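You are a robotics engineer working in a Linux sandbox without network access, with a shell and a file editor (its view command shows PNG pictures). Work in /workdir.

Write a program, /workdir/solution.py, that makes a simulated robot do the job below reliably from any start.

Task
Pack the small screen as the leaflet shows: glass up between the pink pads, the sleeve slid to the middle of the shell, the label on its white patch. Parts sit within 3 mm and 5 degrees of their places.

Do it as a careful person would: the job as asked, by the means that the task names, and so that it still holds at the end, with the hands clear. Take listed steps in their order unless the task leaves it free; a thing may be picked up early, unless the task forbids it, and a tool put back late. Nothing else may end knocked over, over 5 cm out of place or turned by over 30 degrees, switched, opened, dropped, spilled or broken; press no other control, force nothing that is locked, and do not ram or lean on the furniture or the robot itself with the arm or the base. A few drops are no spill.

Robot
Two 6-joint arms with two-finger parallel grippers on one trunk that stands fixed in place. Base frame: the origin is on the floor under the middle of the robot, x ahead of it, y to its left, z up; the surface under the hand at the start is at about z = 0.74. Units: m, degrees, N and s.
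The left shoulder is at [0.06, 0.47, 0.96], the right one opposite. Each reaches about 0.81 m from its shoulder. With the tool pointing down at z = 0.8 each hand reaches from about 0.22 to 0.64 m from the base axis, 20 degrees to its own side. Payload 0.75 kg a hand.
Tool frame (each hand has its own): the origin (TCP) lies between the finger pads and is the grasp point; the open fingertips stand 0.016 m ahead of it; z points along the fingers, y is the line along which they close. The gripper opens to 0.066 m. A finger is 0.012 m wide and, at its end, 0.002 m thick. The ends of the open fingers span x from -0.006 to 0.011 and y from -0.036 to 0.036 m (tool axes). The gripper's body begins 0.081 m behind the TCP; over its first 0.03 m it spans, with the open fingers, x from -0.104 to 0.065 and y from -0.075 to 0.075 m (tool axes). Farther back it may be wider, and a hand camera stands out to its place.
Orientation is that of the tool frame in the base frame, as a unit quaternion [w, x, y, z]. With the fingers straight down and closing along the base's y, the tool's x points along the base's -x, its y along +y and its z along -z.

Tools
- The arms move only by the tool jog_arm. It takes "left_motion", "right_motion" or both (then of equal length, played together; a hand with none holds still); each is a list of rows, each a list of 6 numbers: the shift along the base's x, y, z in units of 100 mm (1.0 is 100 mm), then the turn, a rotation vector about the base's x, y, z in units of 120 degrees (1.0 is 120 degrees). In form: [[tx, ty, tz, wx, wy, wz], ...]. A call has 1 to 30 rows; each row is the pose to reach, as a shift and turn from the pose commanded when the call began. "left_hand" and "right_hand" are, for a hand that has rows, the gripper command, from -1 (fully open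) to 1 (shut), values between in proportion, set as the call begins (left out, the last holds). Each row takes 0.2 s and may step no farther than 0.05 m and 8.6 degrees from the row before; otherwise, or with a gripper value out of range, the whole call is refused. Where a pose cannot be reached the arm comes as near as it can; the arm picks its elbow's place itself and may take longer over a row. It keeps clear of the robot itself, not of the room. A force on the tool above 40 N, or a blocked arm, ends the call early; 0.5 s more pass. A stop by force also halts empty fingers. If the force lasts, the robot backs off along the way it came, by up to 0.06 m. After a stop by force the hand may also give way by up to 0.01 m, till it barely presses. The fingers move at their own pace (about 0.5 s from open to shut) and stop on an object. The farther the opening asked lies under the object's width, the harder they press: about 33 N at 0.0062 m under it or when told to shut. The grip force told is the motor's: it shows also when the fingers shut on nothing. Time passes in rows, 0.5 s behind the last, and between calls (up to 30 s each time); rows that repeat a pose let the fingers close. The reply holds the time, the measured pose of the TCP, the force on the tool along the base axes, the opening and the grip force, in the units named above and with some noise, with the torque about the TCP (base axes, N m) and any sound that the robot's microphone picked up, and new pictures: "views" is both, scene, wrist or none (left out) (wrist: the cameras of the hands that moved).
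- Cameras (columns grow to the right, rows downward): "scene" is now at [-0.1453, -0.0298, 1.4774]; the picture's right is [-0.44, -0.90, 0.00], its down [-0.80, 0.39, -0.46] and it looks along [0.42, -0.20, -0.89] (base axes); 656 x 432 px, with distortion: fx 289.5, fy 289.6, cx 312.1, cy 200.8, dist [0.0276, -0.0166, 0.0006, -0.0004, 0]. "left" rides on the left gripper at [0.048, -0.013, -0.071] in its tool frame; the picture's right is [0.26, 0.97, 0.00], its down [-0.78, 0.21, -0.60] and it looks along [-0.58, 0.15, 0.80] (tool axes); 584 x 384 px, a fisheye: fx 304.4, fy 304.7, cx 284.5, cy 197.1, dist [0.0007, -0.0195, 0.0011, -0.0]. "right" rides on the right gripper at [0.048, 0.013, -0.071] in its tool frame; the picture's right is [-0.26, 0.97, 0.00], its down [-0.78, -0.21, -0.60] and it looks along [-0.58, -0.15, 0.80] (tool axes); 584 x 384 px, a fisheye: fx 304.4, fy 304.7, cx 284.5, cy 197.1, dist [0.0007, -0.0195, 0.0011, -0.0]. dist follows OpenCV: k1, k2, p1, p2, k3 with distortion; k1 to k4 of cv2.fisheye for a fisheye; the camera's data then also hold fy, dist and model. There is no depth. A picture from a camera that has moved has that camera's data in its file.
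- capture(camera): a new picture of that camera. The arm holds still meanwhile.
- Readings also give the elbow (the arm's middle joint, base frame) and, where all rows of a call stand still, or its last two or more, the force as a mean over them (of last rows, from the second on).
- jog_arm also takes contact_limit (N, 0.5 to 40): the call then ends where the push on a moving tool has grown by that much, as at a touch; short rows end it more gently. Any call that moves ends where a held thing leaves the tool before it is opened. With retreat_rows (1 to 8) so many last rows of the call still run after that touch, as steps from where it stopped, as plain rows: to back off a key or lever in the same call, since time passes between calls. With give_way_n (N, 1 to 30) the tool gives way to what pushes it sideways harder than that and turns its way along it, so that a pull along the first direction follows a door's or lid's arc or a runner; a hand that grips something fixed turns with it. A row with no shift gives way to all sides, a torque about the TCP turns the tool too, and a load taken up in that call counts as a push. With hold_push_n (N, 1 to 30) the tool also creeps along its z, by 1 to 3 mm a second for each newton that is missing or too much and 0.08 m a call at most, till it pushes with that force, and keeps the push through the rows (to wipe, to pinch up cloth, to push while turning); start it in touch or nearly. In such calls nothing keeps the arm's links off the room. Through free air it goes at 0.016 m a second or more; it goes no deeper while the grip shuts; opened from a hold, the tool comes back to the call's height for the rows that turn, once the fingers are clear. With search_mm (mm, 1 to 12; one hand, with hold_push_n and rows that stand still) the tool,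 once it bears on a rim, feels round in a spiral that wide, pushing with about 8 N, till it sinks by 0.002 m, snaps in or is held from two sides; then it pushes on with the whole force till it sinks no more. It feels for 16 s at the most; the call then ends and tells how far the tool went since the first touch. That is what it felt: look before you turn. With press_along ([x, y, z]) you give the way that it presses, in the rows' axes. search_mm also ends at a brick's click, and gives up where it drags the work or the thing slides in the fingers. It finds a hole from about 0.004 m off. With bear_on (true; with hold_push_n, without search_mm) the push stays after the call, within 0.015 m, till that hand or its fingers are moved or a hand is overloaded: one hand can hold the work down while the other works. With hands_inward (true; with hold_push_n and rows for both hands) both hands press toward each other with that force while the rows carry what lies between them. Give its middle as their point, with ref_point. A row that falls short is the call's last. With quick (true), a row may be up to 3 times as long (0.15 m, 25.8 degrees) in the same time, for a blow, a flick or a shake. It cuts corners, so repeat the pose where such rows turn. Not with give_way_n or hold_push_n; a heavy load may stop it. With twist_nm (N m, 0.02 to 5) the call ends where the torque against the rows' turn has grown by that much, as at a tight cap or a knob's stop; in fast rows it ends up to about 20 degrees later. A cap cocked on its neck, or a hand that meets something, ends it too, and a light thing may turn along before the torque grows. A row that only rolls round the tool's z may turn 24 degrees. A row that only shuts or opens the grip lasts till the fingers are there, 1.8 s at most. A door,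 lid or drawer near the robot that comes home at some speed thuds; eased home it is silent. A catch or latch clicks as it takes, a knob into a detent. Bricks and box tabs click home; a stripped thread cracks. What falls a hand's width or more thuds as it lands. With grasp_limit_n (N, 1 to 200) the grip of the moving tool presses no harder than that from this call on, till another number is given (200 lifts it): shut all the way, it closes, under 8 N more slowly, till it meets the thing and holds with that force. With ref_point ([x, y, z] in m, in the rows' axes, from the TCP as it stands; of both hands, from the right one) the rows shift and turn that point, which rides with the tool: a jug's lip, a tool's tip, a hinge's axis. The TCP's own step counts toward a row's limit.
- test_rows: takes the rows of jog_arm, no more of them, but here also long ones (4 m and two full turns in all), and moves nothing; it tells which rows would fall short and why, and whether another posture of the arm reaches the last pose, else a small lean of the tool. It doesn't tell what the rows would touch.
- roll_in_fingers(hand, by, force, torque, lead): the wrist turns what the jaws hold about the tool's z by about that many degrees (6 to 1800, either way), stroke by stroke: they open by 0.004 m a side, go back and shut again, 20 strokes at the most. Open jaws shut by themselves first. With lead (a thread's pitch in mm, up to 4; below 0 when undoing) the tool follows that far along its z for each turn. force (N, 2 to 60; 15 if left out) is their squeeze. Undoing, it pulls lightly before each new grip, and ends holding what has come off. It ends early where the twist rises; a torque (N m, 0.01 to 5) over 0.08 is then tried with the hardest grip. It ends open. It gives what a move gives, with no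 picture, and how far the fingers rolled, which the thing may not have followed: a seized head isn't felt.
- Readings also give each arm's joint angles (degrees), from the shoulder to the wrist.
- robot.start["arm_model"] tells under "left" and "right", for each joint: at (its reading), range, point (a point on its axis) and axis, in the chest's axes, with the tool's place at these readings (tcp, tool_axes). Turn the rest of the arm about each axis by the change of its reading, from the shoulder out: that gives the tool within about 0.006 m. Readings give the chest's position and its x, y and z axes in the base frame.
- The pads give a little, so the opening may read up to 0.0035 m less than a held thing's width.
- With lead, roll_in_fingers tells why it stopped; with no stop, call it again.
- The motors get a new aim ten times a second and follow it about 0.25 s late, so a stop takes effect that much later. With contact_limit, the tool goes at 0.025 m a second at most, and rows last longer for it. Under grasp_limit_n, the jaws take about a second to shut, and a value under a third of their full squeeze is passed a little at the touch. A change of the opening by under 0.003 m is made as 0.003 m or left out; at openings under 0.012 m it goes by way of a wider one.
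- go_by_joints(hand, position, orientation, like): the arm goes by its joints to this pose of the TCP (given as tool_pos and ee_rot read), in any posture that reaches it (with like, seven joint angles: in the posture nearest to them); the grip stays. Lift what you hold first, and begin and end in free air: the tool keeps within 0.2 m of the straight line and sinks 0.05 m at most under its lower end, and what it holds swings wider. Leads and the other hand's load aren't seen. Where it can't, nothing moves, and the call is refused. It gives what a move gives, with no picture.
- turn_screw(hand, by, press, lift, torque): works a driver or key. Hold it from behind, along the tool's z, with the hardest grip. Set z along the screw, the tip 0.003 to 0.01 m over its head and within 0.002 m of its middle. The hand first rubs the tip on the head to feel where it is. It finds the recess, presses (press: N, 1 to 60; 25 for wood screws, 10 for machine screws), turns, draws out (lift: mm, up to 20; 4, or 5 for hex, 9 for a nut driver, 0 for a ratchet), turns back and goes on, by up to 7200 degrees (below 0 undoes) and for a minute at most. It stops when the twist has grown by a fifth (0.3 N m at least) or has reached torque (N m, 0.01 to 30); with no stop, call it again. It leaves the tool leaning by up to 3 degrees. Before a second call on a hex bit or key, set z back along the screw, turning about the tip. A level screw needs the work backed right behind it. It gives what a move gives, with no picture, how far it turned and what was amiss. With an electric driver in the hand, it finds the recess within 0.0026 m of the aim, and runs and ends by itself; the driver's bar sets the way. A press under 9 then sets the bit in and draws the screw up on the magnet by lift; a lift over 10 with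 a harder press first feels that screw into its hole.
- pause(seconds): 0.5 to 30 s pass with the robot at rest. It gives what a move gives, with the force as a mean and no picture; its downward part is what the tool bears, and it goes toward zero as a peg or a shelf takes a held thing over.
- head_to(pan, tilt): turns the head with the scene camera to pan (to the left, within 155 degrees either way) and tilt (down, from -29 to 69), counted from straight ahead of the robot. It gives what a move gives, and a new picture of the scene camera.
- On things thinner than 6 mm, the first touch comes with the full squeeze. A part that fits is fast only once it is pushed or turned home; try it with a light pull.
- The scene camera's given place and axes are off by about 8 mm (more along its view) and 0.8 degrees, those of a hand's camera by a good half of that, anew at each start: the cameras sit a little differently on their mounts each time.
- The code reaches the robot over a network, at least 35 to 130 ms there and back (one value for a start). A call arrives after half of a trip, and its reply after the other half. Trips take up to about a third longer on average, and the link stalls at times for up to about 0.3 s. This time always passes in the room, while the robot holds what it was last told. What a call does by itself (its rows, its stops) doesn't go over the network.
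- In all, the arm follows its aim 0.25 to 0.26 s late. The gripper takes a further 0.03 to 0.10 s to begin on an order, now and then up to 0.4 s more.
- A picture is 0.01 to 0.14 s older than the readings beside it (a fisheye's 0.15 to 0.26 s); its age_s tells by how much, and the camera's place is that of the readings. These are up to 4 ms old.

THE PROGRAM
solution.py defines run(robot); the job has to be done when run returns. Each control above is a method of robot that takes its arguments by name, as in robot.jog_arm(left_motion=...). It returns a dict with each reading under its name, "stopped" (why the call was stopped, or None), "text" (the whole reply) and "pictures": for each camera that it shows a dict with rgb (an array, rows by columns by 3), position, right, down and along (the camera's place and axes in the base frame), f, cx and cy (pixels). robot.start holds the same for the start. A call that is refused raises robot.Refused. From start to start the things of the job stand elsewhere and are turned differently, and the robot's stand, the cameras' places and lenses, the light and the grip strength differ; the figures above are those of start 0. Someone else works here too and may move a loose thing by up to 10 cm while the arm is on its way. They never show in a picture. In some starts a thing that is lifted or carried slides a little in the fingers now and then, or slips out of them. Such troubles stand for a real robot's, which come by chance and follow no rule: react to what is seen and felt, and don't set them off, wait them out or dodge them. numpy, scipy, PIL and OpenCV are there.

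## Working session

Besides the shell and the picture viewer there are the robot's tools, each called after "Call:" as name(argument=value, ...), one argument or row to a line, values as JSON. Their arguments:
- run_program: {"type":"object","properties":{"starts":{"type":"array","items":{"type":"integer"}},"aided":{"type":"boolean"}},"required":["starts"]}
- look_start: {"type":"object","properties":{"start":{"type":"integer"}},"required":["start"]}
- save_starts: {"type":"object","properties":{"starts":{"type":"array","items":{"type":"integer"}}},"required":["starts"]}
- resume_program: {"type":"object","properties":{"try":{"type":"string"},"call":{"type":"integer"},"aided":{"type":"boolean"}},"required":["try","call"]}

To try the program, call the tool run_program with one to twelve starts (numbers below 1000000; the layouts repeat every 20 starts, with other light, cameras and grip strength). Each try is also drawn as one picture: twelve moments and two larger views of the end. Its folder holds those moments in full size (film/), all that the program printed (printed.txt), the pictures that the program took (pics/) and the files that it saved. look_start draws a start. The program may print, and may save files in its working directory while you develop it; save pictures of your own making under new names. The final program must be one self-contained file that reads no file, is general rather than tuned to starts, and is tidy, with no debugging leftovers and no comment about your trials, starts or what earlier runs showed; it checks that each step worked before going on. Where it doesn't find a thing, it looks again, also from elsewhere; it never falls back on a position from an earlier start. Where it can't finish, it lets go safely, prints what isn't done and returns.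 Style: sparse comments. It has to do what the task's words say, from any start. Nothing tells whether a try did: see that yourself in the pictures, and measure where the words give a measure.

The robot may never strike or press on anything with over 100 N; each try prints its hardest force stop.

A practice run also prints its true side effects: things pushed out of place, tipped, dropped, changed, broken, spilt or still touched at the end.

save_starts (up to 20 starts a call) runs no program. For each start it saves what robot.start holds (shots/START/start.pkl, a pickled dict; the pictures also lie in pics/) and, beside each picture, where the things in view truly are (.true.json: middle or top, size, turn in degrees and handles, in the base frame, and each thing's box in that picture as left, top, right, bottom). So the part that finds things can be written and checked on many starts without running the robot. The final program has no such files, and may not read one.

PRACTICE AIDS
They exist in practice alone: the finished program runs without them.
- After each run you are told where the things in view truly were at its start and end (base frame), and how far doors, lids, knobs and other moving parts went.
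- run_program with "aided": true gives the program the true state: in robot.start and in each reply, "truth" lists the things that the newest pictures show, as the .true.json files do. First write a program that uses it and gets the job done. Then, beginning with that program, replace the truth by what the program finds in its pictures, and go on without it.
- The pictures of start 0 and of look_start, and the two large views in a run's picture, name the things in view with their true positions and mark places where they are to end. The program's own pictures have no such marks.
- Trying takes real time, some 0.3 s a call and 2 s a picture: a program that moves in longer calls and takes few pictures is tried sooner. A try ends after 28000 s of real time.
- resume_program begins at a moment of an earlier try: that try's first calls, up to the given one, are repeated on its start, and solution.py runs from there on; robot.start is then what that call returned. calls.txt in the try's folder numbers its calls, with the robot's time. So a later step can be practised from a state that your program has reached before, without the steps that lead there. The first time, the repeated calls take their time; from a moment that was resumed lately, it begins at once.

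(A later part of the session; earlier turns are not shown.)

View /workdir/v/a.png

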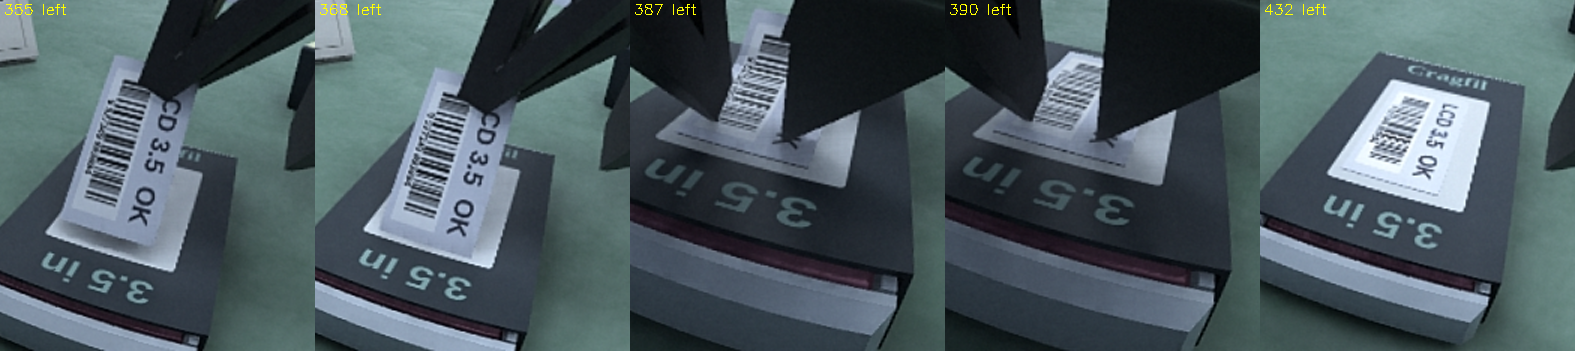

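```bash
cd /workdir; wc -l src/*.py; cat src/p1_geometry.py src/p3_arm.py
```

```text
  204 src/p1_geometry.py
  290 src/p2_vision.py
  218 src/p3_arm.py
  317 src/p4_world.py
  125 src/p5_task.py
  553 src/p6_job.py
 1707 total
"""Packs the small screen: pad, screen and pad into the shell, the sleeve over it, the label on top.

Parts are located by fitting their outlines to the hand cameras' pictures. The same fits calibrate
the arms' joint offsets, and the fingers in view calibrate the cameras' mounts.
"""
import collections
import contextlib
import functools
import itertools

import cv2
import numpy as np
from scipy.spatial import ConvexHull
from scipy.spatial.transform import Rotation

MM = 0.001
DEG = np.pi / 180
TABLE_Z = 0.74
inv = np.linalg.inv
norm = np.linalg.norm


class Trouble(Exception):
    """A step that cannot go on as planned."""


# ---------------------------------------------------------------- geometry

def shift(x=0.0, y=0.0, z=0.0):
    T = np.eye(4)
    T[:3, 3] = x, y, z
    return T


def turn(axis, degrees):
    c, s = np.cos(degrees * DEG), np.sin(degrees * DEG)
    i, j = {"x": (1, 2), "y": (2, 0), "z": (0, 1)}[axis]
    T = np.eye(4)
    T[i, i], T[i, j], T[j, i], T[j, j] = c, -s, s, c
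    return T


HALF_TURN = turn("z", 180)


def flat(x, y, yaw, z=TABLE_Z):
    return shift(x, y, z) @ turn("z", yaw)


def yaw_of(T):
    return np.arctan2(T[1, 0], T[0, 0]) / DEG


def tilt_of(T):
    return np.arccos(np.clip(T[2, 2], -1, 1)) / DEG


def wrap(angle, period=360):
    return (angle + period / 2) % period - period / 2


def from_twist(x):
    T = shift(*x[:3])
    T[:3, :3] = cv2.Rodrigues(np.array(x[3:], float))[0]
    return T


def to_twist(T):
    return np.r_[T[:3, 3], Rotation.from_matrix(T[:3, :3]).as_rotvec()]


def blend(A, B, f):
    return A @ from_twist(f * to_twist(inv(A) @ B))


def carry(T, points):
    return np.asarray(points) @ T[:3, :3].T + T[:3, 3]


def unit(v):
    return v / (norm(v, axis=-1, keepdims=True) + 1e-12)


def slopes(f, size, step=1e-6):
    """Value and Jacobian of f at zero."""
    value = f(np.zeros(size))
    return value, np.array([(f(step * d) - value) / step for d in np.eye(size)]).T


def box(x0, x1, y0, y1, z0, z1):
    return np.array(list(itertools.product((x0, x1), (y0, y1), (z0, z1))), float)


def rounded(half_x, half_y, radius, z0, z1):
    cut = radius * 0.6
    return np.vstack([box(-half_x, half_x, cut - half_y, half_y - cut, z0, z1),
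                      box(cut - half_x, half_x - cut, -half_y, half_y, z0, z1)])


class Body:
    """Convex pieces (corners in mm, each with a colour) and points along their edges."""

    def __init__(self, pieces, gap=3):
        self.planes, points, tangents = [], [], []
        self.colours = np.array([colour for _, colour in pieces] + [GROUND])
        self.corners = np.vstack([corners for corners, _ in pieces]) * MM
        for corners, _ in pieces:
            hull = ConvexHull(corners)
            planes = np.unique(hull.equations.round(6), axis=0)
            self.planes.append(planes * [1, 1, 1, MM])
            touch = np.abs(corners @ planes[:, :3].T + planes[:, 3]) < 0.01
            for i, j in itertools.combinations(hull.vertices, 2):
                edge = corners[j] - corners[i]
                if (touch[i] & touch[j]).sum() > 1 and norm(edge) > 4.5:
                    n = int(np.ceil(norm(edge) / gap))
                    points += [corners[i] + edge * (k + 0.5) / n for k in range(n)]
                    tangents += [unit(edge)] * n
        self.points, self.tangents = np.array(points) * MM, np.array(tangents)

    def cast(self, T, rays):
        """Depth and colour where the rays of a camera meet the body, which it sees at T."""
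        eye, rays = inv(T)[:3, 3], rays @ T[:3, :3]
        depths = []
        for planes in self.planes:
            rate = rays @ planes[:, :3].T + 1e-12
            t = -(planes[:, :3] @ eye + planes[:, 3]) / rate
            enter, leave = np.where(rate < 0, t, 0).max(1), np.where(rate > 0, t, FAR).min(1)
            depths.append(np.where(enter < leave, enter, FAR + 1))
        depths = np.array(depths + [np.full(len(rays), FAR)])
        return depths.min(0), self.colours[depths.argmin(0)]

    def distance(self, T, points):
        """A lower bound of the distance of the points from the body at T."""
        local = carry(inv(T), points)
        return np.min([(local @ p[:, :3].T + p[:, 3]).max(-1) for p in self.planes], axis=0)


# ---------------------------------------------------------------- the things, each with its origin under its middle

FAR = 9.0
GROUND, GREY, PINK, DARK, BLACK, NAVY, LINER, WHITE, FILLING = range(9)
FLOOR, PAD_H, SCREEN_H, SHELL_H, SLEEVE_H, RIB_H, BLOCK_H = np.array([2, 4, 3.6, 14, 17.2, 14, 45.2]) * MM
SHELL_HALF, SLEEVE_HALF, LABEL_HALF, LABEL_FREE = np.array([56.8, 48, 25, 36]) * MM


def shell_body(level):
    """The shell, filled up to a level."""
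    pieces = [(box(-16.9, 16.9, -24.3, 24.3, 0, 1.7), GREY)]
    if level > FLOOR:
        pieces.append((box(-49.9, 49.9, -25.3, 25.3, 1.6, level / MM), FILLING))
    nose = np.vstack([box(49.8, 52.6, -28.13, 28.13, 0, 14), box(56.85, 56.85, -25.7, 25.7, 4, 11.7)[:4]])
    for end in (1, -1):
        pieces += [(nose * [end, 1, 1], GREY), (box(16.9, 49.8, -25.2, 25.2, 0, 1.7) * [end, 1, 1], GREY)]
        pieces += [(box(16.9, 49.8, 25.2, 28.13, 0, 14) * [end, side, 1], GREY) for side in (1, -1)]
    return Body(pieces)


def pad_body(width):
    return Body([(box(-49, 49, -width / MM / 2, width / MM / 2, 2.2, 3), PINK)], gap=2)


def sleeve_body(width):
    scale = [1, width / MM / 59.7, 1]
    return Body([(box(-48, 48, -29.85, 29.85, 0, 17) * scale, DARK),
                 (box(-28.9, 28.9, -18.1, 18.1, 16, 17.02) * scale, WHITE)])


SHELL, SLEEVE = shell_body(FLOOR), sleeve_body(0.0597)
# The pads' and the screen's edges are rounded, so their outlines lie a little below their tops.
PAD = pad_body(0.049)
SCREEN = Body([(rounded(49, 24.4, 5, 2.3, 2.6), BLACK), (box(-37.25, 37.25, -24.42, 24.42, 2.28, 2.62), NAVY)], gap=2)
SQUEEZED = {PAD: pad_body, SLEEVE: sleeve_body}
REST = Body([(box(-65.2, 65.2, -145, 145, 0, 3.5), DARK)]
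            + [(box(x - 3.5, x + 3.5, -139.5, 139.5, 3.5, 14), DARK) for x in (-27, 27)], gap=5)
BLOCK_PIECES = [(np.vstack([rounded(34.7, 34.7, 2.8, 1.6, 43), box(-32, 32, -32, 32, 0, 45)]), DARK),
                (box(-33, 32.8, -30, 30, 44, 45.1), LINER)]
BLOCK = Body(BLOCK_PIECES + [(box(-52, -2, -13, 13, 45.05, 45.3), WHITE)])
# The label's origin is where it is pinched.
LABEL = Body([(box(-14, 36, -13, 13, -0.1, 0.1), GREY)], gap=1.5)
LEAFLET = Body([(np.vstack([box(0, 200, -215, 215, 0, 1), box(135, 160, -215, 215, 268, 269)]), WHITE)], gap=50)
TRUNK = Body([(box(-300, 165, -630, 630, 755, 835), DARK)]
             + [(box(-30, 135, y - 75, y + 75, 835, 915), DARK) for y in (-470, 470)], gap=500)

TIP = shift(3.5 * MM, 0, 15.7 * MM)
OPEN = 0.066


@functools.lru_cache(None)
def hand_body(opening):
    """The gripper about its fingertips, for an opening in mm."""
    tip = np.vstack([box(-2, 9, 0, 2, 16, 16)[::2], box(-24, 24, 0, 22, -42, -42)[::2]])
    pieces = [piece + [0, opening / 2, 0] for piece in (tip, box(-25, 30, 0, 26, -78, -36))]
    pieces += [piece * [1, -1, 1] for piece in pieces]
    pieces += [box(-23, 23, -76, 76, -102, -76), box(-36, 28, -32, 32, -225, -100),
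               box(-110, -36, -25, 25, -132, -93), box(22, 65, -27, 27, -90, -62)]
    return Body([(piece - TIP[:3, 3] / MM, DARK) for piece in pieces], gap=14)


@functools.lru_cache(None)
def finger_shade(opening):
    """What the fingers may hide from their own camera."""
    tip = np.vstack([box(-3, 10, -0.7, 3, 17, 17)[::2], box(-27, 28, 0, 30, -50, -50)[::2], [[20, 23, -30]]])
    pieces = [piece + [0, opening / 2, 0] for piece in (tip, box(-20, 30, 0, 42, -80, -32))]
    return Body([(piece * [1, side, 1], DARK) for piece in pieces for side in (1, -1)], gap=100)


# ---------------------------------------------------------------- arms

LINKS = [shift(), shift(0.0595, 0, 0.3), shift(z=0.2), shift(z=0.1), shift(z=0.1047), shift(z=0.095)]
LOWEST, HIGHEST = np.array([[-150, -100, 30, -130, 12, -170], [150, 67, 170, 130, 122, 170]])
SIGNS = {"left": np.array([-1, 1, 1, -1, 1, -1]), "right": np.ones(6)}
DOWN = turn("y", 180)
# An arm's errors: joint offsets, height, the tool's seat, and a rest that changes with posture.
ERRORS = np.r_[2, 0.8, 0.8, 2.5, 2, 2, 1.5 * MM, [MM] * 3, [0.3 * DEG] * 3, [0.6 * MM] * 3, [0.15 * DEG] * 3]
POSTURAL = slice(13, 19)


def chain(base, q):
    frames = [base]
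    for axis, angle, link in zip("zyyzyz", q, LINKS):
        frames.append(frames[-1] @ turn(axis, angle) @ link)
    return frames


def solve(base, T):
    """The joint angles for a tool pose, elbow up; None beyond reach."""
    upper, kink, fore = np.hypot(0.0595, 0.3), np.arctan2(0.0595, 0.3), 0.3
    x, y, z = carry(inv(base) @ T, [0, 0, -0.1997])
    cosine = (x * x + y * y + z * z - upper ** 2 - fore ** 2) / (2 * upper * fore)
    if abs(cosine) > 1:
        return None
    bend = np.arccos(cosine)
    lean = np.arctan2(np.hypot(x, y), z) - np.arctan2(fore * np.sin(bend), upper + fore * cosine)
    q = np.array([np.arctan2(y, x), lean - kink, bend + kink]) / DEG
    R = (turn("z", q[0]) @ turn("y", q[1] + q[2])).T[:3, :3] @ T[:3, :3]
    return np.r_[q, np.array([np.arctan2(R[1, 2], R[0, 2]), np.arccos(R[2, 2]), np.arctan2(R[2, 1], -R[2, 0])]) / DEG]


def sag_and_friction(q):
    """By how many degrees a joint's command has to lead it: always, and in the sense of its motion."""
    radius = chain(np.eye(4), [0, *q[1:4]])[-1][0, 3]
    return np.array([0, 0.28 - 3.1 * radius, -0.56, 0, 0, 0]), np.array([0.28, 0.19 + radius, 0.4, 0.11, 0.2, 0.22])


def gap_between(A, B):
    """Distance and angle (degrees) between two poses."""
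    twist = to_twist(inv(A) @ B)
    return norm(twist[:3]), norm(twist[3:]) / DEG


def is_near(A, B, distance, angle):
    return bool(np.less(gap_between(A, B), (distance, angle)).all())


class Arm:
    """One arm. Its poses are those of the point between the fingertips, where it truly is."""

    def __init__(self, robot, side):
        self.robot, self.side = robot, side
        self.base = shift(*np.add(robot.start["chest position"], robot.start["arm_model"][side]["point"][1]))
        self.errors = np.zeros(len(ERRORS))
        self.read(robot.start)
        self.given_mount = inv(self.reading) @ View(robot.start["pictures"][side]).pose
        self.mount, self.pictures = self.given_mount, 0
        self.held, self.grip, self.last_look = None, np.eye(4), self.pose
        self.anchor()

    def anchor(self):
        """Rows count from the commanded pose, which only an absolute move makes known."""
        self.command = chain(self.base, self.q + sag_and_friction(self.q)[0])[-1]
        orientation = np.roll(Rotation.from_matrix(self.command[:3, :3]).as_quat(), 1)
        try:
            self.read(self.robot.go_by_joints(hand=self.side, position=self.command[:3, 3].tolist(),
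                                              orientation=orientation.tolist()))
        except self.robot.Refused:
            self.command = self.reading

    def read(self, reply):
        side, self.reply = self.side, reply
        q = np.delete(reply[side + "_joint angles"], 2) * SIGNS[side]
        self.reading = chain(self.base, q)[-1]
        self.reading[:3, 3] = reply[side + "_tool_pos"]
        self.q = solve(self.base, self.reading)
        self.width, self.squeeze = reply[side + "_width"], reply[side + "_grip_force"]

    def seat(self, errors):
        return from_twist(errors[7:13]) @ from_twist(errors[POSTURAL]) @ TIP

    def pose_at(self, q, errors=None):
        errors = self.errors if errors is None else errors
        return chain(shift(z=errors[6]) @ self.base, q + errors[:6])[-1] @ self.seat(errors)

    @property
    def pose(self):
        return self.pose_at(self.q)

    @property
    def camera(self):
        return inv(TIP) @ self.mount

    def angles_for(self, T):
        q = solve(shift(z=self.errors[6]) @ self.base, T @ inv(self.seat(self.errors)))
        return None if q is None else q - self.errors[:6]

    def ease(self, T):
        """The degrees that the joints have to spare at a pose."""
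        q = self.angles_for(T)
        return -np.inf if q is None else np.minimum(q - LOWEST, HIGHEST - q).min()

    def picture(self):
        view = View(self.robot.capture(camera=self.side)["pictures"][self.side])
        if self.pictures < 4:
            self.pictures += 1
            self.given_mount = blend(self.given_mount, inv(self.reading) @ view.pose, 1 / (self.pictures + 1))
        self.q = solve(self.base, view.pose @ inv(self.given_mount))
        view.pose = self.pose @ self.camera
        return view

    def play(self, commands, **options):
        """Sends joint commands as rows of tool poses."""
        poses = [chain(self.base, q)[-1] for q in commands]
        rows = [[*(T - self.command)[:3, 3] * 10, *to_twist(T @ inv(self.command))[3:] / DEG / 120] for T in poses]
        reply = self.robot.jog_arm(**{self.side + "_motion": np.round(rows, 6).tolist()}, **options)
        self.read(reply)
        self.command = poses[-1]
        if reply["stopped"] or "out of reach" in reply["text"]:
            self.anchor()
            raise Trouble(f"the {self.side} arm was stopped: {reply['stopped'] or 'out of reach'}")

    def follow(self, path, **options):
        """Runs through joint angles. A joint that need not move keeps its command."""
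        commands, before = [solve(self.base, self.command)], self.q
        for q in path:
            sag, friction = sag_and_friction(q)
            moved = np.abs(q - before) > 0.06
            command = np.where(moved, q + sag + 0.9 * friction * np.sign(q - before), commands[-1])
            distance, angle = gap_between(chain(self.base, commands[-1])[-1], chain(self.base, command)[-1])
            commands += list(np.linspace(commands[-1], command, 2 + int(max(distance / 0.045, angle / 7.5)))[1:])
            before = np.where(moved, q, before)
        for i in range(1, len(commands), 20):
            self.play(commands[i:i + 20], **options)

    def line(self, start, goal, pace):
        """Joint angles along a straight line of the fingertips, or None."""
        a, b = self.angles_for(start), self.angles_for(goal)
        if a is None or b is None:
            return None
        swing = max(np.abs(b - a).max(), gap_between(start, goal)[1])
        count = int(np.ceil(1.5 * max(gap_between(start, goal)[0] / pace, swing / min(6.5, pace * 400), 0.1)))
        path = []
        for s in np.linspace(0, 1, count + 1)[1:]:
            s = s * s * (3 - 2 * s)
            T = self.pose_at(a + s * (b - a))
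            T[:3, 3] = (start + s * (goal - start))[:3, 3]
            path.append(self.angles_for(T))
        return None if any(q is None for q in path) else path

    def go(self, goal, pace=0.02):
        path = self.line(self.pose, goal, pace)
        if path is None:
            raise Trouble(f"the {self.side} arm cannot reach")
        self.follow(path + path[-1:] * 2)

    def relaxed(self):
        """The command that leaves no joint straining against its friction. The wrist has a little play."""
        free, play = self.q + sag_and_friction(self.q)[0], np.repeat((0, 0.25), 3)
        return np.clip(solve(self.base, self.command), free - play, free + play)

    def levers(self, point=(0, 0, 0)):
        """How a point of the hand moves for each degree of the three big joints."""
        return slopes(lambda d: carry(self.pose_at(self.q + np.r_[d, 0, 0, 0]), point), 3)[1]

    def nudge(self, miss):
        """Moves joints by a little. The wrist goes in jerks, so it rests unless it is asked to move."""
        command, (sag, friction) = solve(self.base, self.command), sag_and_friction(self.q)
        slack = np.maximum(0.75 * friction - np.sign(miss) * (command - self.q - sag), 0)
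        command = command + 0.75 * miss + np.sign(miss) * slack
        command[3:] = np.where(miss == 0, self.relaxed(), command)[3:]
        self.play([command] * 2)

    def settle(self, goal, within, point=(0, 0, 0), axes=np.eye(3), angles=(0.9, 0.9, 0.25)):
        """Creeps in free air until a point of the hand is in place, within limits (mm) along the axes."""
        limits = np.multiply(within, MM)
        for attempt in range(25):
            wrist = np.r_[(self.angles_for(goal) - self.q)[3:5], to_twist(inv(self.pose) @ goal)[5] / DEG]
            wrist[np.abs(wrist) < np.multiply(angles, 1 if attempt < 8 else 3)] = 0
            off = inv(axes) @ (carry(goal, point) - carry(self.pose, point))
            if wrist.any():
                self.nudge(np.r_[0, 0, 0, wrist])
            elif (np.abs(off) > limits).any():
                miss = np.linalg.solve(self.levers(point), axes @ np.where(np.abs(off) > limits / 2, off, 0))
                self.nudge(np.r_[np.where(np.abs(miss) > 0.025, miss, 0), 0, 0, 0])
            else:
                return

    def sink(self, depth):
        """Commands the fingertips lower by the shoulder alone, which keeps them on a smooth arc."""
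        shoulder, (sag, friction), count = np.arange(6) == 1, sag_and_friction(self.q), int(depth / (1.5 * MM)) + 1
        start = np.where(shoulder, np.maximum(solve(self.base, self.command), self.q + sag + 0.7 * friction),
                         self.relaxed())
        step = shoulder * -depth / self.levers()[2, 1]
        self.play([start + step * min(1, (i + 1) / count) for i in range(min(count + 1, 30))])

    def sink_to(self, height):
        for _ in range(4):
            depth = self.pose[2, 3] - height
            if depth < 0.6 * MM:
                return
            self.sink(max(0.7 * depth, depth - 1.5 * MM))

    def press(self, height, beyond):
        """Comes down on a surface. The soft joints make about a newton of each millimetre beyond it."""
        self.sink(max(self.pose[2, 3] - height, 0) + beyond)

    def open_to(self, width, force=200):
        """Moving fingers shake the joints loose, so these are relieved meanwhile."""
        if min(width, self.width) > OPEN - MM:
            return
        self.play([self.relaxed()] * (3 if force > 20 else 1), grasp_limit_n=force,
                  **{self.side + "_hand": 1 - 2 * width / OPEN})
        if force <= 20:
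            self.read(self.robot.pause(seconds=2))
```

```bash
cd /workdir; cat src/p4_world.py src/p5_task.py
```

```text
# ---------------------------------------------------------------- what is known of the room

TABLE_AREA = (0.17, 0.72, -0.62, 0.6)
VIEWS = ((0.11, 0), (0.18, 50), (0.18, -50))
KINDS = {"rest": REST, "pad": PAD, "screen": SCREEN, "shell": SHELL, "sleeve": SLEEVE, "block": BLOCK, "label": LABEL}


class Thing:
    def __init__(self, name, kind, slot):
        self.name, self.look, self.slot = name, kind, slot
        self.kind = self.body = KINDS[kind]
        self.thin = kind in ("pad", "screen")
        self.pose = self.home = None

    def spread(self, place, yaw):
        return spread_of(place, place, *((8, 6) if self.thin else (0.1, 0.05)), yaw)


class World:
    """A Kalman filter over both arms' errors and the things' poses, and moves that keep clear of them."""

    def __init__(self, robot):
        self.robot = robot
        self.left, self.right = self.arms = [Arm(robot, side) for side in ("left", "right")]
        size = len(ERRORS)
        for i, arm in enumerate(self.arms):
            arm.slot = np.arange(size) + i * size
        names = ("rest", "block", "first pad", "second pad", "screen", "shell", "sleeve", "label")
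        self.things = {name: Thing(name, name.split()[-1], np.arange(6) + 2 * size + 6 * i)
                       for i, name in enumerate(names)}
        self.cov = np.diag(np.r_[ERRORS, ERRORS, np.ones(6 * len(names))] ** 2)
        self.fixed, self.last_view = [(TRUNK, np.eye(4))], None

    def put(self, thing, pose, spread):
        thing.pose = pose
        self.cov[thing.slot] = self.cov[:, thing.slot] = 0
        self.cov[np.ix_(thing.slot, thing.slot)] = spread

    def let_go(self, arm, by=2):
        """What a hand held stays where the hand believed it to be."""
        thing, arm.held = arm.held, None
        pose = arm.pose @ arm.grip
        _, H = slopes(lambda x: to_twist(inv(pose) @ arm.pose_at(arm.q, arm.errors + x) @ arm.grip), len(ERRORS))
        if not thing.thin:
            pose, H[2:5] = flat(*pose[:2, 3], yaw_of(pose)), 0
        cross = H @ self.cov[arm.slot]
        self.cov[thing.slot], self.cov[:, thing.slot] = cross, cross.T
        self.cov[np.ix_(thing.slot, thing.slot)] = cross[:, arm.slot] @ H.T + thing.spread(by, by)
        thing.pose, thing.body = pose, thing.kind if thing.kind in SQUEEZED else thing.body

    def loosen(self, thing, by):
        """Allows for a thing having slid by so many millimetres and degrees."""
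        self.cov[np.ix_(thing.slot, thing.slot)] += spread_of(by, by, 0, 0, by)

    def lying(self, *but):
        return [t for t in self.things.values()
                if t.pose is not None and t not in but and all(t is not arm.held for arm in self.arms)]

    def other(self, arm):
        return self.left if arm is self.right else self.right

    def scenery(self, *but):
        return self.fixed + [(t.body, t.pose) for t in self.lying(*but)]

    def bodies(self, arm, *but):
        """Everything with a known shape, apart from an arm and what it holds."""
        found = self.scenery(*but)
        for other in self.arms:
            if other is not arm:
                found.append((hand_body(round(other.width / MM)), other.pose))
                if other.held and other.held not in but:
                    found.append((other.held.body, other.pose @ other.grip))
        return found

    # ------------------------------------------------------------ seeing

    def picture(self, arm):
        distance, angle = gap_between(arm.last_look, arm.pose)
        kept, slot = np.exp(-distance / 0.15 - angle / 60), arm.slot[POSTURAL]
        arm.errors[POSTURAL] *= kept
        self.cov[slot] *= kept
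        self.cov[:, slot] *= kept
        self.cov[slot, slot] += (1 - kept ** 2) * ERRORS[POSTURAL] ** 2
        arm.last_look = arm.pose
        self.last_view = arm.picture()
        return self.last_view

    def aim(self, view, arm, thing, *but):
        """Prepares a view for looking at one thing: its camera's pose and what stands in the way."""
        view.pose = arm.pose @ arm.camera
        bodies = self.bodies(arm, thing, *but) + [(finger_shade(round(arm.width / MM)), arm.pose @ inv(TIP))]
        if arm.held and arm.held is not thing:
            bodies.append((arm.held.body, arm.pose @ arm.grip))
        view.blockers = [(body, inv(view.pose) @ T) for body, T in bodies]

    def relative(self, arm, thing, x):
        camera = arm.pose_at(arm.q, arm.errors + x[:-6]) @ arm.camera
        return inv(camera) @ thing.pose @ from_twist(x[-6:])

    def expect(self, arm, thing):
        """A thing's pose in the camera, and how uncertain that is."""
        slots = np.r_[arm.slot, thing.slot]
        guess = self.relative(arm, thing, np.zeros(len(slots)))
        _, H = slopes(lambda x: to_twist(inv(guess) @ self.relative(arm, thing, x)), len(slots))
        return guess, H @ self.cov[np.ix_(slots, slots)] @ H.T

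    def absorb(self, arm, thing, fit, limit=np.inf):
        """Takes a fit into the filter, unless it disagrees with it beyond the limit."""
        slots, measured = np.r_[arm.slot, thing.slot], fit.T @ from_twist(fit.rest)
        ray = inv(measured)[:3, 3]
        noise = 4 * inv(fit.information + inv(spread_of(300, 300, 300, 100, 100))) + spread_of(0.1, 0.1, 0.1, 0.15, 0.1)
        noise[:3, :3] += 0.003 ** 2 * np.outer(ray, ray)
        x = np.zeros(len(self.cov))
        for _ in range(3):
            miss, H = slopes(lambda d: to_twist(inv(measured) @ self.relative(arm, thing, x[slots] + d)), len(slots))
            S = H @ self.cov[np.ix_(slots, slots)] @ H.T + noise
            gain, news = self.cov[:, slots] @ H.T @ inv(S), H @ x[slots] - miss
            x = gain @ news
        self.surprise = news @ inv(S) @ news
        if self.surprise > limit:
            return False
        self.cov -= gain @ S @ gain.T
        self.cov = (self.cov + self.cov.T) / 2
        for each in self.arms:
            each.errors = each.errors + x[each.slot]
        for each in self.things.values():
            if each.pose is not None:
                each.pose = each.pose @ from_twist(x[each.slot])
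        return True

    def track(self, view, arm, thing, wanted):
        """Measures a thing where it is expected."""
        guess, spread = self.expect(arm, thing)
        if np.sqrt(spread[0, 0] + spread[1, 1]) > 10 * MM:
            return False
        spread = 4 * spread + spread_of(1, 1, 0.5, 0.5, 1)
        if spread[0, 0] + spread[1, 1] > (3 * MM) ** 2:
            guess = slide_search(view, thing.body, guess, 10 * MM, 6)
        fit = Fit(view, thing.body, guess, spread)
        return fit.good and (wanted or fit.quality > 0.85 and fit.count > 30) and self.absorb(arm, thing, fit, 40)

    def track_load(self, view, arm):
        """Measures how a thing sits between the fingers, where it may have slid and swung."""
        self.aim(view, arm, arm.held)
        body, guess = arm.held.body, inv(view.pose) @ arm.pose @ arm.grip
        spread = np.diag(np.r_[np.array([3, 0.6, 3]) * MM, np.array([1, 4, 1]) * DEG] ** 2)
        if not arm.held.thin:
            spread = spread_of(1.5, 0.6, 0.3, 0.4, 1)
        fits = []
        for drop, swing in itertools.product((0, 4), (0, 8, -8, 16, -16)) if arm.held.thin else [(0, 0)]:
            start = guess @ shift(z=-drop * MM) @ turn("y", swing)
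            fits.append(Fit(view, body, slide_search(view, body, start, 10 * MM, 0) if swing else start, spread,
                            (12, 8, 5, 3, 2, 2)))
            if fits[-1].good and fits[-1].quality > 0.92:
                break
        fit = max(fits, key=lambda f: f.good * f.quality)
        if fit.good:
            arm.grip = inv(arm.pose) @ view.pose @ fit.T
        return fit.good

    def places(self, view, thing, area, least):
        """Where in an area the picture looks like the thing, and no twin of it is known to be."""
        yaws = range(-90, 91, 6) if thing.look == "block" else range(0, 180, 6)
        twins = [t.pose[:2, 3] for t in self.lying(thing) if t.look == thing.look]
        return [flat(x, y, yaw, TABLE_Z + thing.thin * 0.01)
                for score, x, y, yaw in candidates(view, thing.look, area, 3, yaws)
                if score > least and all(norm(twin - (x, y)) > 0.045 for twin in twins)]

    def search(self, view, arm, thing):
        """Looks for a thing anywhere in the picture."""
        x, y = carry(view.pose, [0, 0, 0.15])[:2]
        for pose in self.places(view, thing, (x - 0.22, x + 0.22, y - 0.22, y + 0.22), 0.45):
            if thing.pose is not None and thing.look != "block" and pose[:2, 0] @ thing.pose[:2, 0] < 0:
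                pose = pose @ HALF_TURN
            guess = slide_search(view, thing.body, inv(view.pose) @ pose, 10 * MM, 6)
            fit = Fit(view, thing.body, guess, spread_of(8, 8, 8, 5, 6), (9, 7, 5, 3, 2, 2))
            if fit.good and fit.count > 30:
                if thing.pose is not None and self.absorb(arm, thing, fit, 25):
                    return True
                self.put(thing, pose, thing.spread(50, 20))
                return self.absorb(arm, thing, fit)
        return False

    def look(self, arm, *wanted):
        """Takes a picture and measures what it shows. Tells whether the wanted things were among it."""
        view, missing = self.picture(arm), []
        if arm.held in wanted and not self.track_load(view, arm):
            missing.append(arm.held)
        for thing in self.lying(*wanted) + [t for t in wanted if t is not arm.held]:
            self.aim(view, arm, thing)
            if thing.pose is not None:
                middle = carry(inv(view.pose), thing.pose[:3, 3])
                near = norm(middle) < 0.3 and view.within(view.pixels(middle), -60)
                if (near or thing in wanted) and self.track(view, arm, thing, thing in wanted):
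                    continue
            if thing in wanted and not self.search(view, arm, thing):
                missing.append(thing)
        return not missing

    def refine(self, arm, thing):
        """Measures a hand's load against the little that shows of a thing under it."""
        view = self.picture(arm)
        self.track_load(view, arm)
        self.aim(view, arm, thing)
        guess, spread = self.expect(arm, thing)
        fit = Fit(view, thing.body, guess, 4 * spread + spread_of(1, 1, 0.3, 0.2, 0.3), (5, 3, 2, 2))
        return fit.quality > 0.7 and self.absorb(arm, thing, fit, 25)

    def calibrate(self, arm):
        """Finds the camera's seat from the fingers in its pictures."""
        for yaw in (0, 40, -40):
            arm.go(self.parking(arm) @ turn("z", yaw), 0.04)
            shots = []
            for width in (0.045, 0.02, OPEN):
                arm.open_to(width)
                shots.insert(0, (arm.picture(), arm.width))
            mount, quality = fit_mount(shots, arm.given_mount)
            if quality > 0.7:
                arm.mount = mount
                return
        raise Trouble(f"the {arm.side} camera does not show its fingers")

    # ------------------------------------------------------------ moving

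    @staticmethod
    def parking(arm):
        return shift(0.27, 0, 0.01) @ arm.base @ DOWN

    def room(self, arm, T, width=None, but=(), bodies=None):
        """The clearance that a hand, with its load, has to spare at a pose."""
        hand = hand_body(round((arm.width if width is None else width) / MM))
        local = np.vstack([hand.points, hand.corners])
        need = np.minimum(0.1 * norm(local * [1, 0, 1], axis=1) - 0.5 * MM, 0.01)
        if arm.held and arm.held not in but:
            load = carry(arm.grip, arm.held.body.points[::3])
            local, need = np.vstack([local, load]), np.r_[need, np.full(len(load), 4 * MM)]
        points = carry(T, local)
        spare = min((points[:, 2] - TABLE_Z - need).min() + 1.5 * MM, 0.66 - np.abs(points[:, 1]).max())
        for body, there in self.bodies(arm, *but) if bodies is None else bodies:
            if body.distance(there, T[:3, 3]) < 0.28:
                spare = min(spare, (body.distance(there, points) - need).min(),
                            hand.distance(T, carry(there, body.corners)).min())
        # The robot keeps clear of its trunk by its own reckoning.
        q = arm.angles_for(T)
        reckoned = T if q is None else chain(arm.base, q)[-1] @ TIP
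        return min(spare, TRUNK.distance(inv(reckoned), local).min() - 9 * MM)

    def travel(self, arm, goal, pace=0.04):
        """Goes up as far as needed, across, and down."""
        start = arm.pose
        for height in TABLE_Z + np.array([0.0, 0.02, 0.032, 0.05, 0.075, 0.11, 0.16, 0.22]):
            ends = [shift(z=max(height - T[2, 3], 0)) @ T for T in (start, goal)]
            path = arm.line(*ends, 0.025)
            if path and all(self.room(arm, T) > 3 * MM and arm.ease(T) > -4 for T in [ends[0], *map(arm.pose_at, path)]):
                for T in ends + [goal]:
                    if not is_near(arm.pose, T, 3 * MM, 0.75):
                        arm.go(T, pace)
                return
        raise Trouble(f"the {arm.side} arm has no free way")

    def park(self, arm):
        self.travel(arm, self.parking(arm))

    def viewpoint(self, arm, point, height, yaw):
        """A pose in reach, near the given yaw, from which a point is seen between the fingers."""
        outward = np.arctan2(*(point - arm.base[:3, 3])[1::-1]) / DEG
        for lean, swing in itertools.product((0, 15, 30, 45), (0, 30, -30, 60, -60, 90, -90)):
            T = (shift(*point) @ turn("z", outward) @ turn("y", -lean) @ turn("z", yaw + swing - outward)
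                 @ shift(-0.35 * height, 0, height) @ DOWN)
            if arm.ease(T) > 4 and self.room(arm, T) > 0.015:
                return T
        return None

    def view_from(self, arm, point, height, yaw, *wanted):
        self.park(self.other(arm))
        T = self.viewpoint(arm, point, height, yaw)
        if T is None:
            return False
        self.travel(arm, T)
        return self.look(arm, *wanted)

    def nearest_arm(self, T):
        return min(self.arms, key=lambda arm: norm((T - arm.base)[:2, 3]))

    def survey(self, *wanted):
        """Rough places of things, from the head's camera."""
        for arm in self.arms:
            if not arm.held:
                self.park(arm)
        view = View(self.robot.head_to(pan=0, tilt=52)["pictures"]["scene"])
        view.blockers = [(body, inv(view.pose) @ T) for body, T in self.bodies(None, *self.things.values())]
        if len(self.fixed) == 1:
            score, x, y, yaw = candidates(view, "leaflet", (0.4, 0.76, -0.4, 0.4), 1, range(-72, 73, 4), 5 * MM)[0]
            if score > 0.6:
                self.fixed.append((LEAFLET, flat(x, y, yaw)))
                view.blockers.append((LEAFLET, inv(view.pose) @ flat(x, y, yaw)))
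        for thing in wanted:
            thing.pose = None
        for thing in wanted:
            for pose in self.places(view, thing, TABLE_AREA, 0.64)[:1]:
                self.put(thing, pose, thing.spread(20, 6))

    def find(self, thing, by=None):
        """Measures a thing from above: where it was, around there, then wherever it may be."""
        for attempt in range(2):
            if thing.pose is not None:
                nearest, point = self.nearest_arm(thing.pose), thing.pose[:3, 3].copy()
                for arm, (height, yaw) in itertools.product(dict.fromkeys((by or nearest, nearest)), VIEWS):
                    if self.view_from(arm, point, height, yaw, thing):
                        return
            self.survey(thing)
        for x, y in itertools.product((0.26, 0.45), np.arange(-0.5, 0.55, 0.2)):
            if self.view_from(self.nearest_arm(shift(x, y)), np.array([x, y, TABLE_Z]), 0.2, 0, thing):
                return
        raise Trouble(f"the {thing.name} is nowhere to be seen")


# ---------------------------------------------------------------- handling

# For gripping a thing by its long sides: its width in the grip, the opening to ask for, the most force,
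# the fingertips' heights and their places along it (mm).
Grip = collections.namedtuple("Grip", "width opening force heights places")
GRIPS = {PAD: Grip(0.046, 0.046, 5, (-2.5, -1, 0.4, 1.8), (3, 20, -14)),
         SCREEN: Grip(0.049, 0, 10, (-2.5, -1, 0.4, 1.8), (3, 20, -14)),
         SHELL: Grip(0.056, 0, 10, (4,), (26, -26)), SLEEVE: Grip(0.059, 0, 6, (4,), (10, -20))}


def side_grasp(along, height, lean, flip=0):
    """A pose of the fingertips on a thing; along counts toward the camera, as does a positive lean."""
    return turn("z", flip) @ shift(-along * MM, 0, height + 4 * MM * abs(np.sin(lean * DEG))) @ turn("y", -lean) @ DOWN


def side_grasps(thing):
    grip = GRIPS[thing.kind]
    return [side_grasp(along, height * MM, lean, flip) for along in grip.places
            for lean in (0, 10, -10, 20, -20, 30, -30) for height in grip.heights for flip in (0, 180)]


def holds(arm, thing):
    return arm.width > GRIPS[thing.kind].width - 5 * MM and arm.squeeze > 0.4


class Handler(World):
    """Picking things up and setting them down."""

    def suits(self, arm, T, width, but, margin):
        """Whether a hand has reach and room at a pose, and reach above it."""
        return (min(arm.ease(T), arm.ease(shift(z=0.03) @ T)) > margin
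                and self.room(arm, T, width, but, self.scenery(*but)) > 0)

    def plan_move(self, thing, goal, but=(), arms=None, margin=1):
        """An arm, a grasp and a goal (the one given or its half turn) that suit both ends of a move."""
        for arm, grasp in itertools.product(arms or sorted(self.arms, key=lambda a: a is not self.nearest_arm(thing.pose)),
                                            side_grasps(thing)):
            if self.suits(arm, thing.pose @ grasp, OPEN, (thing,), margin):
                for there in (goal, goal @ HALF_TURN):
                    if self.suits(arm, there @ grasp, OPEN, (thing, *but), margin):
                        return arm, grasp, there
        return None

    def confirm(self, arm, thing, *also):
        """Measures a thing again, which has to be about where it was."""
        before = thing.pose
        if not self.look(arm, thing, *also) or not is_near(before, thing.pose, 0.015, 12):
            raise Trouble(f"the {thing.name} is not where it was")

    @staticmethod
    def descend(arm, goal, within, last=3 * MM):
        """Comes down to a pose, the last of the way on the shoulder's arc."""
        way = arm.levers()[:, 1]
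        above = shift(*way * last / way[2]) @ goal
        arm.go(above, 0.006)
        arm.settle(above, (within, within, 2), axes=np.c_[np.eye(3)[:, :2], unit(way)])
        arm.sink_to(goal[2, 3])

    def clasp(self, arm, thing, grasp):
        arm.open_to(OPEN)
        for height in (0.05, 0.025):
            self.travel(arm, shift(z=height) @ thing.pose @ grasp)
            self.confirm(arm, thing)
        self.descend(arm, thing.pose @ grasp, 1.5)
        grip = GRIPS[thing.kind]
        arm.open_to(grip.opening, grip.force)
        if abs(arm.width - grip.width) > 5 * MM:
            raise Trouble(f"the {thing.name} is not between the fingers")

    def take(self, arm, thing, grasp):
        self.park(self.other(arm))
        self.clasp(arm, thing, grasp)
        seat = inv(thing.pose) @ arm.pose
        seat[1, 3] = 0
        arm.held, arm.grip, thing.home = thing, inv(seat), thing.pose
        if thing.kind in SQUEEZED:
            thing.body = SQUEEZED[thing.kind](arm.width)
        arm.go(shift(z=0.012) @ arm.pose, 0.008)
        self.check_load(arm)

    def check_load(self, arm):
        """Measures the load, and gives it up if it is no longer between the fingers."""
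        thing, before = arm.held, arm.grip
        seen = self.track_load(self.picture(arm), arm)
        if not (gap_between(before, arm.grip)[0] < 6 * MM and (seen or holds(arm, thing))):
            raise Trouble(f"the {thing.name} has slipped")

    def release(self, arm, width):
        self.let_go(arm)
        arm.open_to(width)
        arm.go(shift(z=0.03) @ arm.pose, 0.008)

    def set_down(self, arm, goal):
        thing = arm.held
        self.travel(arm, shift(z=0.012) @ goal @ inv(arm.grip), 0.025)
        self.look(arm, thing)
        self.descend(arm, shift(z=0.3 * MM) @ goal @ inv(arm.grip), 1, 5 * MM)
        self.release(arm, OPEN)

    def move(self, thing, goal):
        """Carries a thing to a place on the table."""
        plan = self.plan_move(thing, goal)
        if plan is None:
            raise Trouble(f"no hand can move the {thing.name}")
        arm, grasp, goal = plan
        self.take(arm, thing, grasp)
        self.set_down(arm, goal)
        self.confirm(arm, thing)

    def clear_hands(self):
        """Puts back what the hands still hold, and lifts them clear."""
        for arm in self.arms:
            if arm.held and arm.held.kind in GRIPS and holds(arm, arm.held):
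                self.set_down(arm, arm.held.home)
            elif arm.held and arm.held.kind in GRIPS:
                self.let_go(arm, 50)
            if not arm.held and arm.width > 0.04:
                arm.open_to(OPEN)
            if not arm.held and arm.pose[2, 3] < TABLE_Z + 0.03:
                arm.go(shift(z=0.03) @ arm.pose, 0.008)
        for arm in self.arms:
            if not arm.held:
                arm.open_to(OPEN)
```

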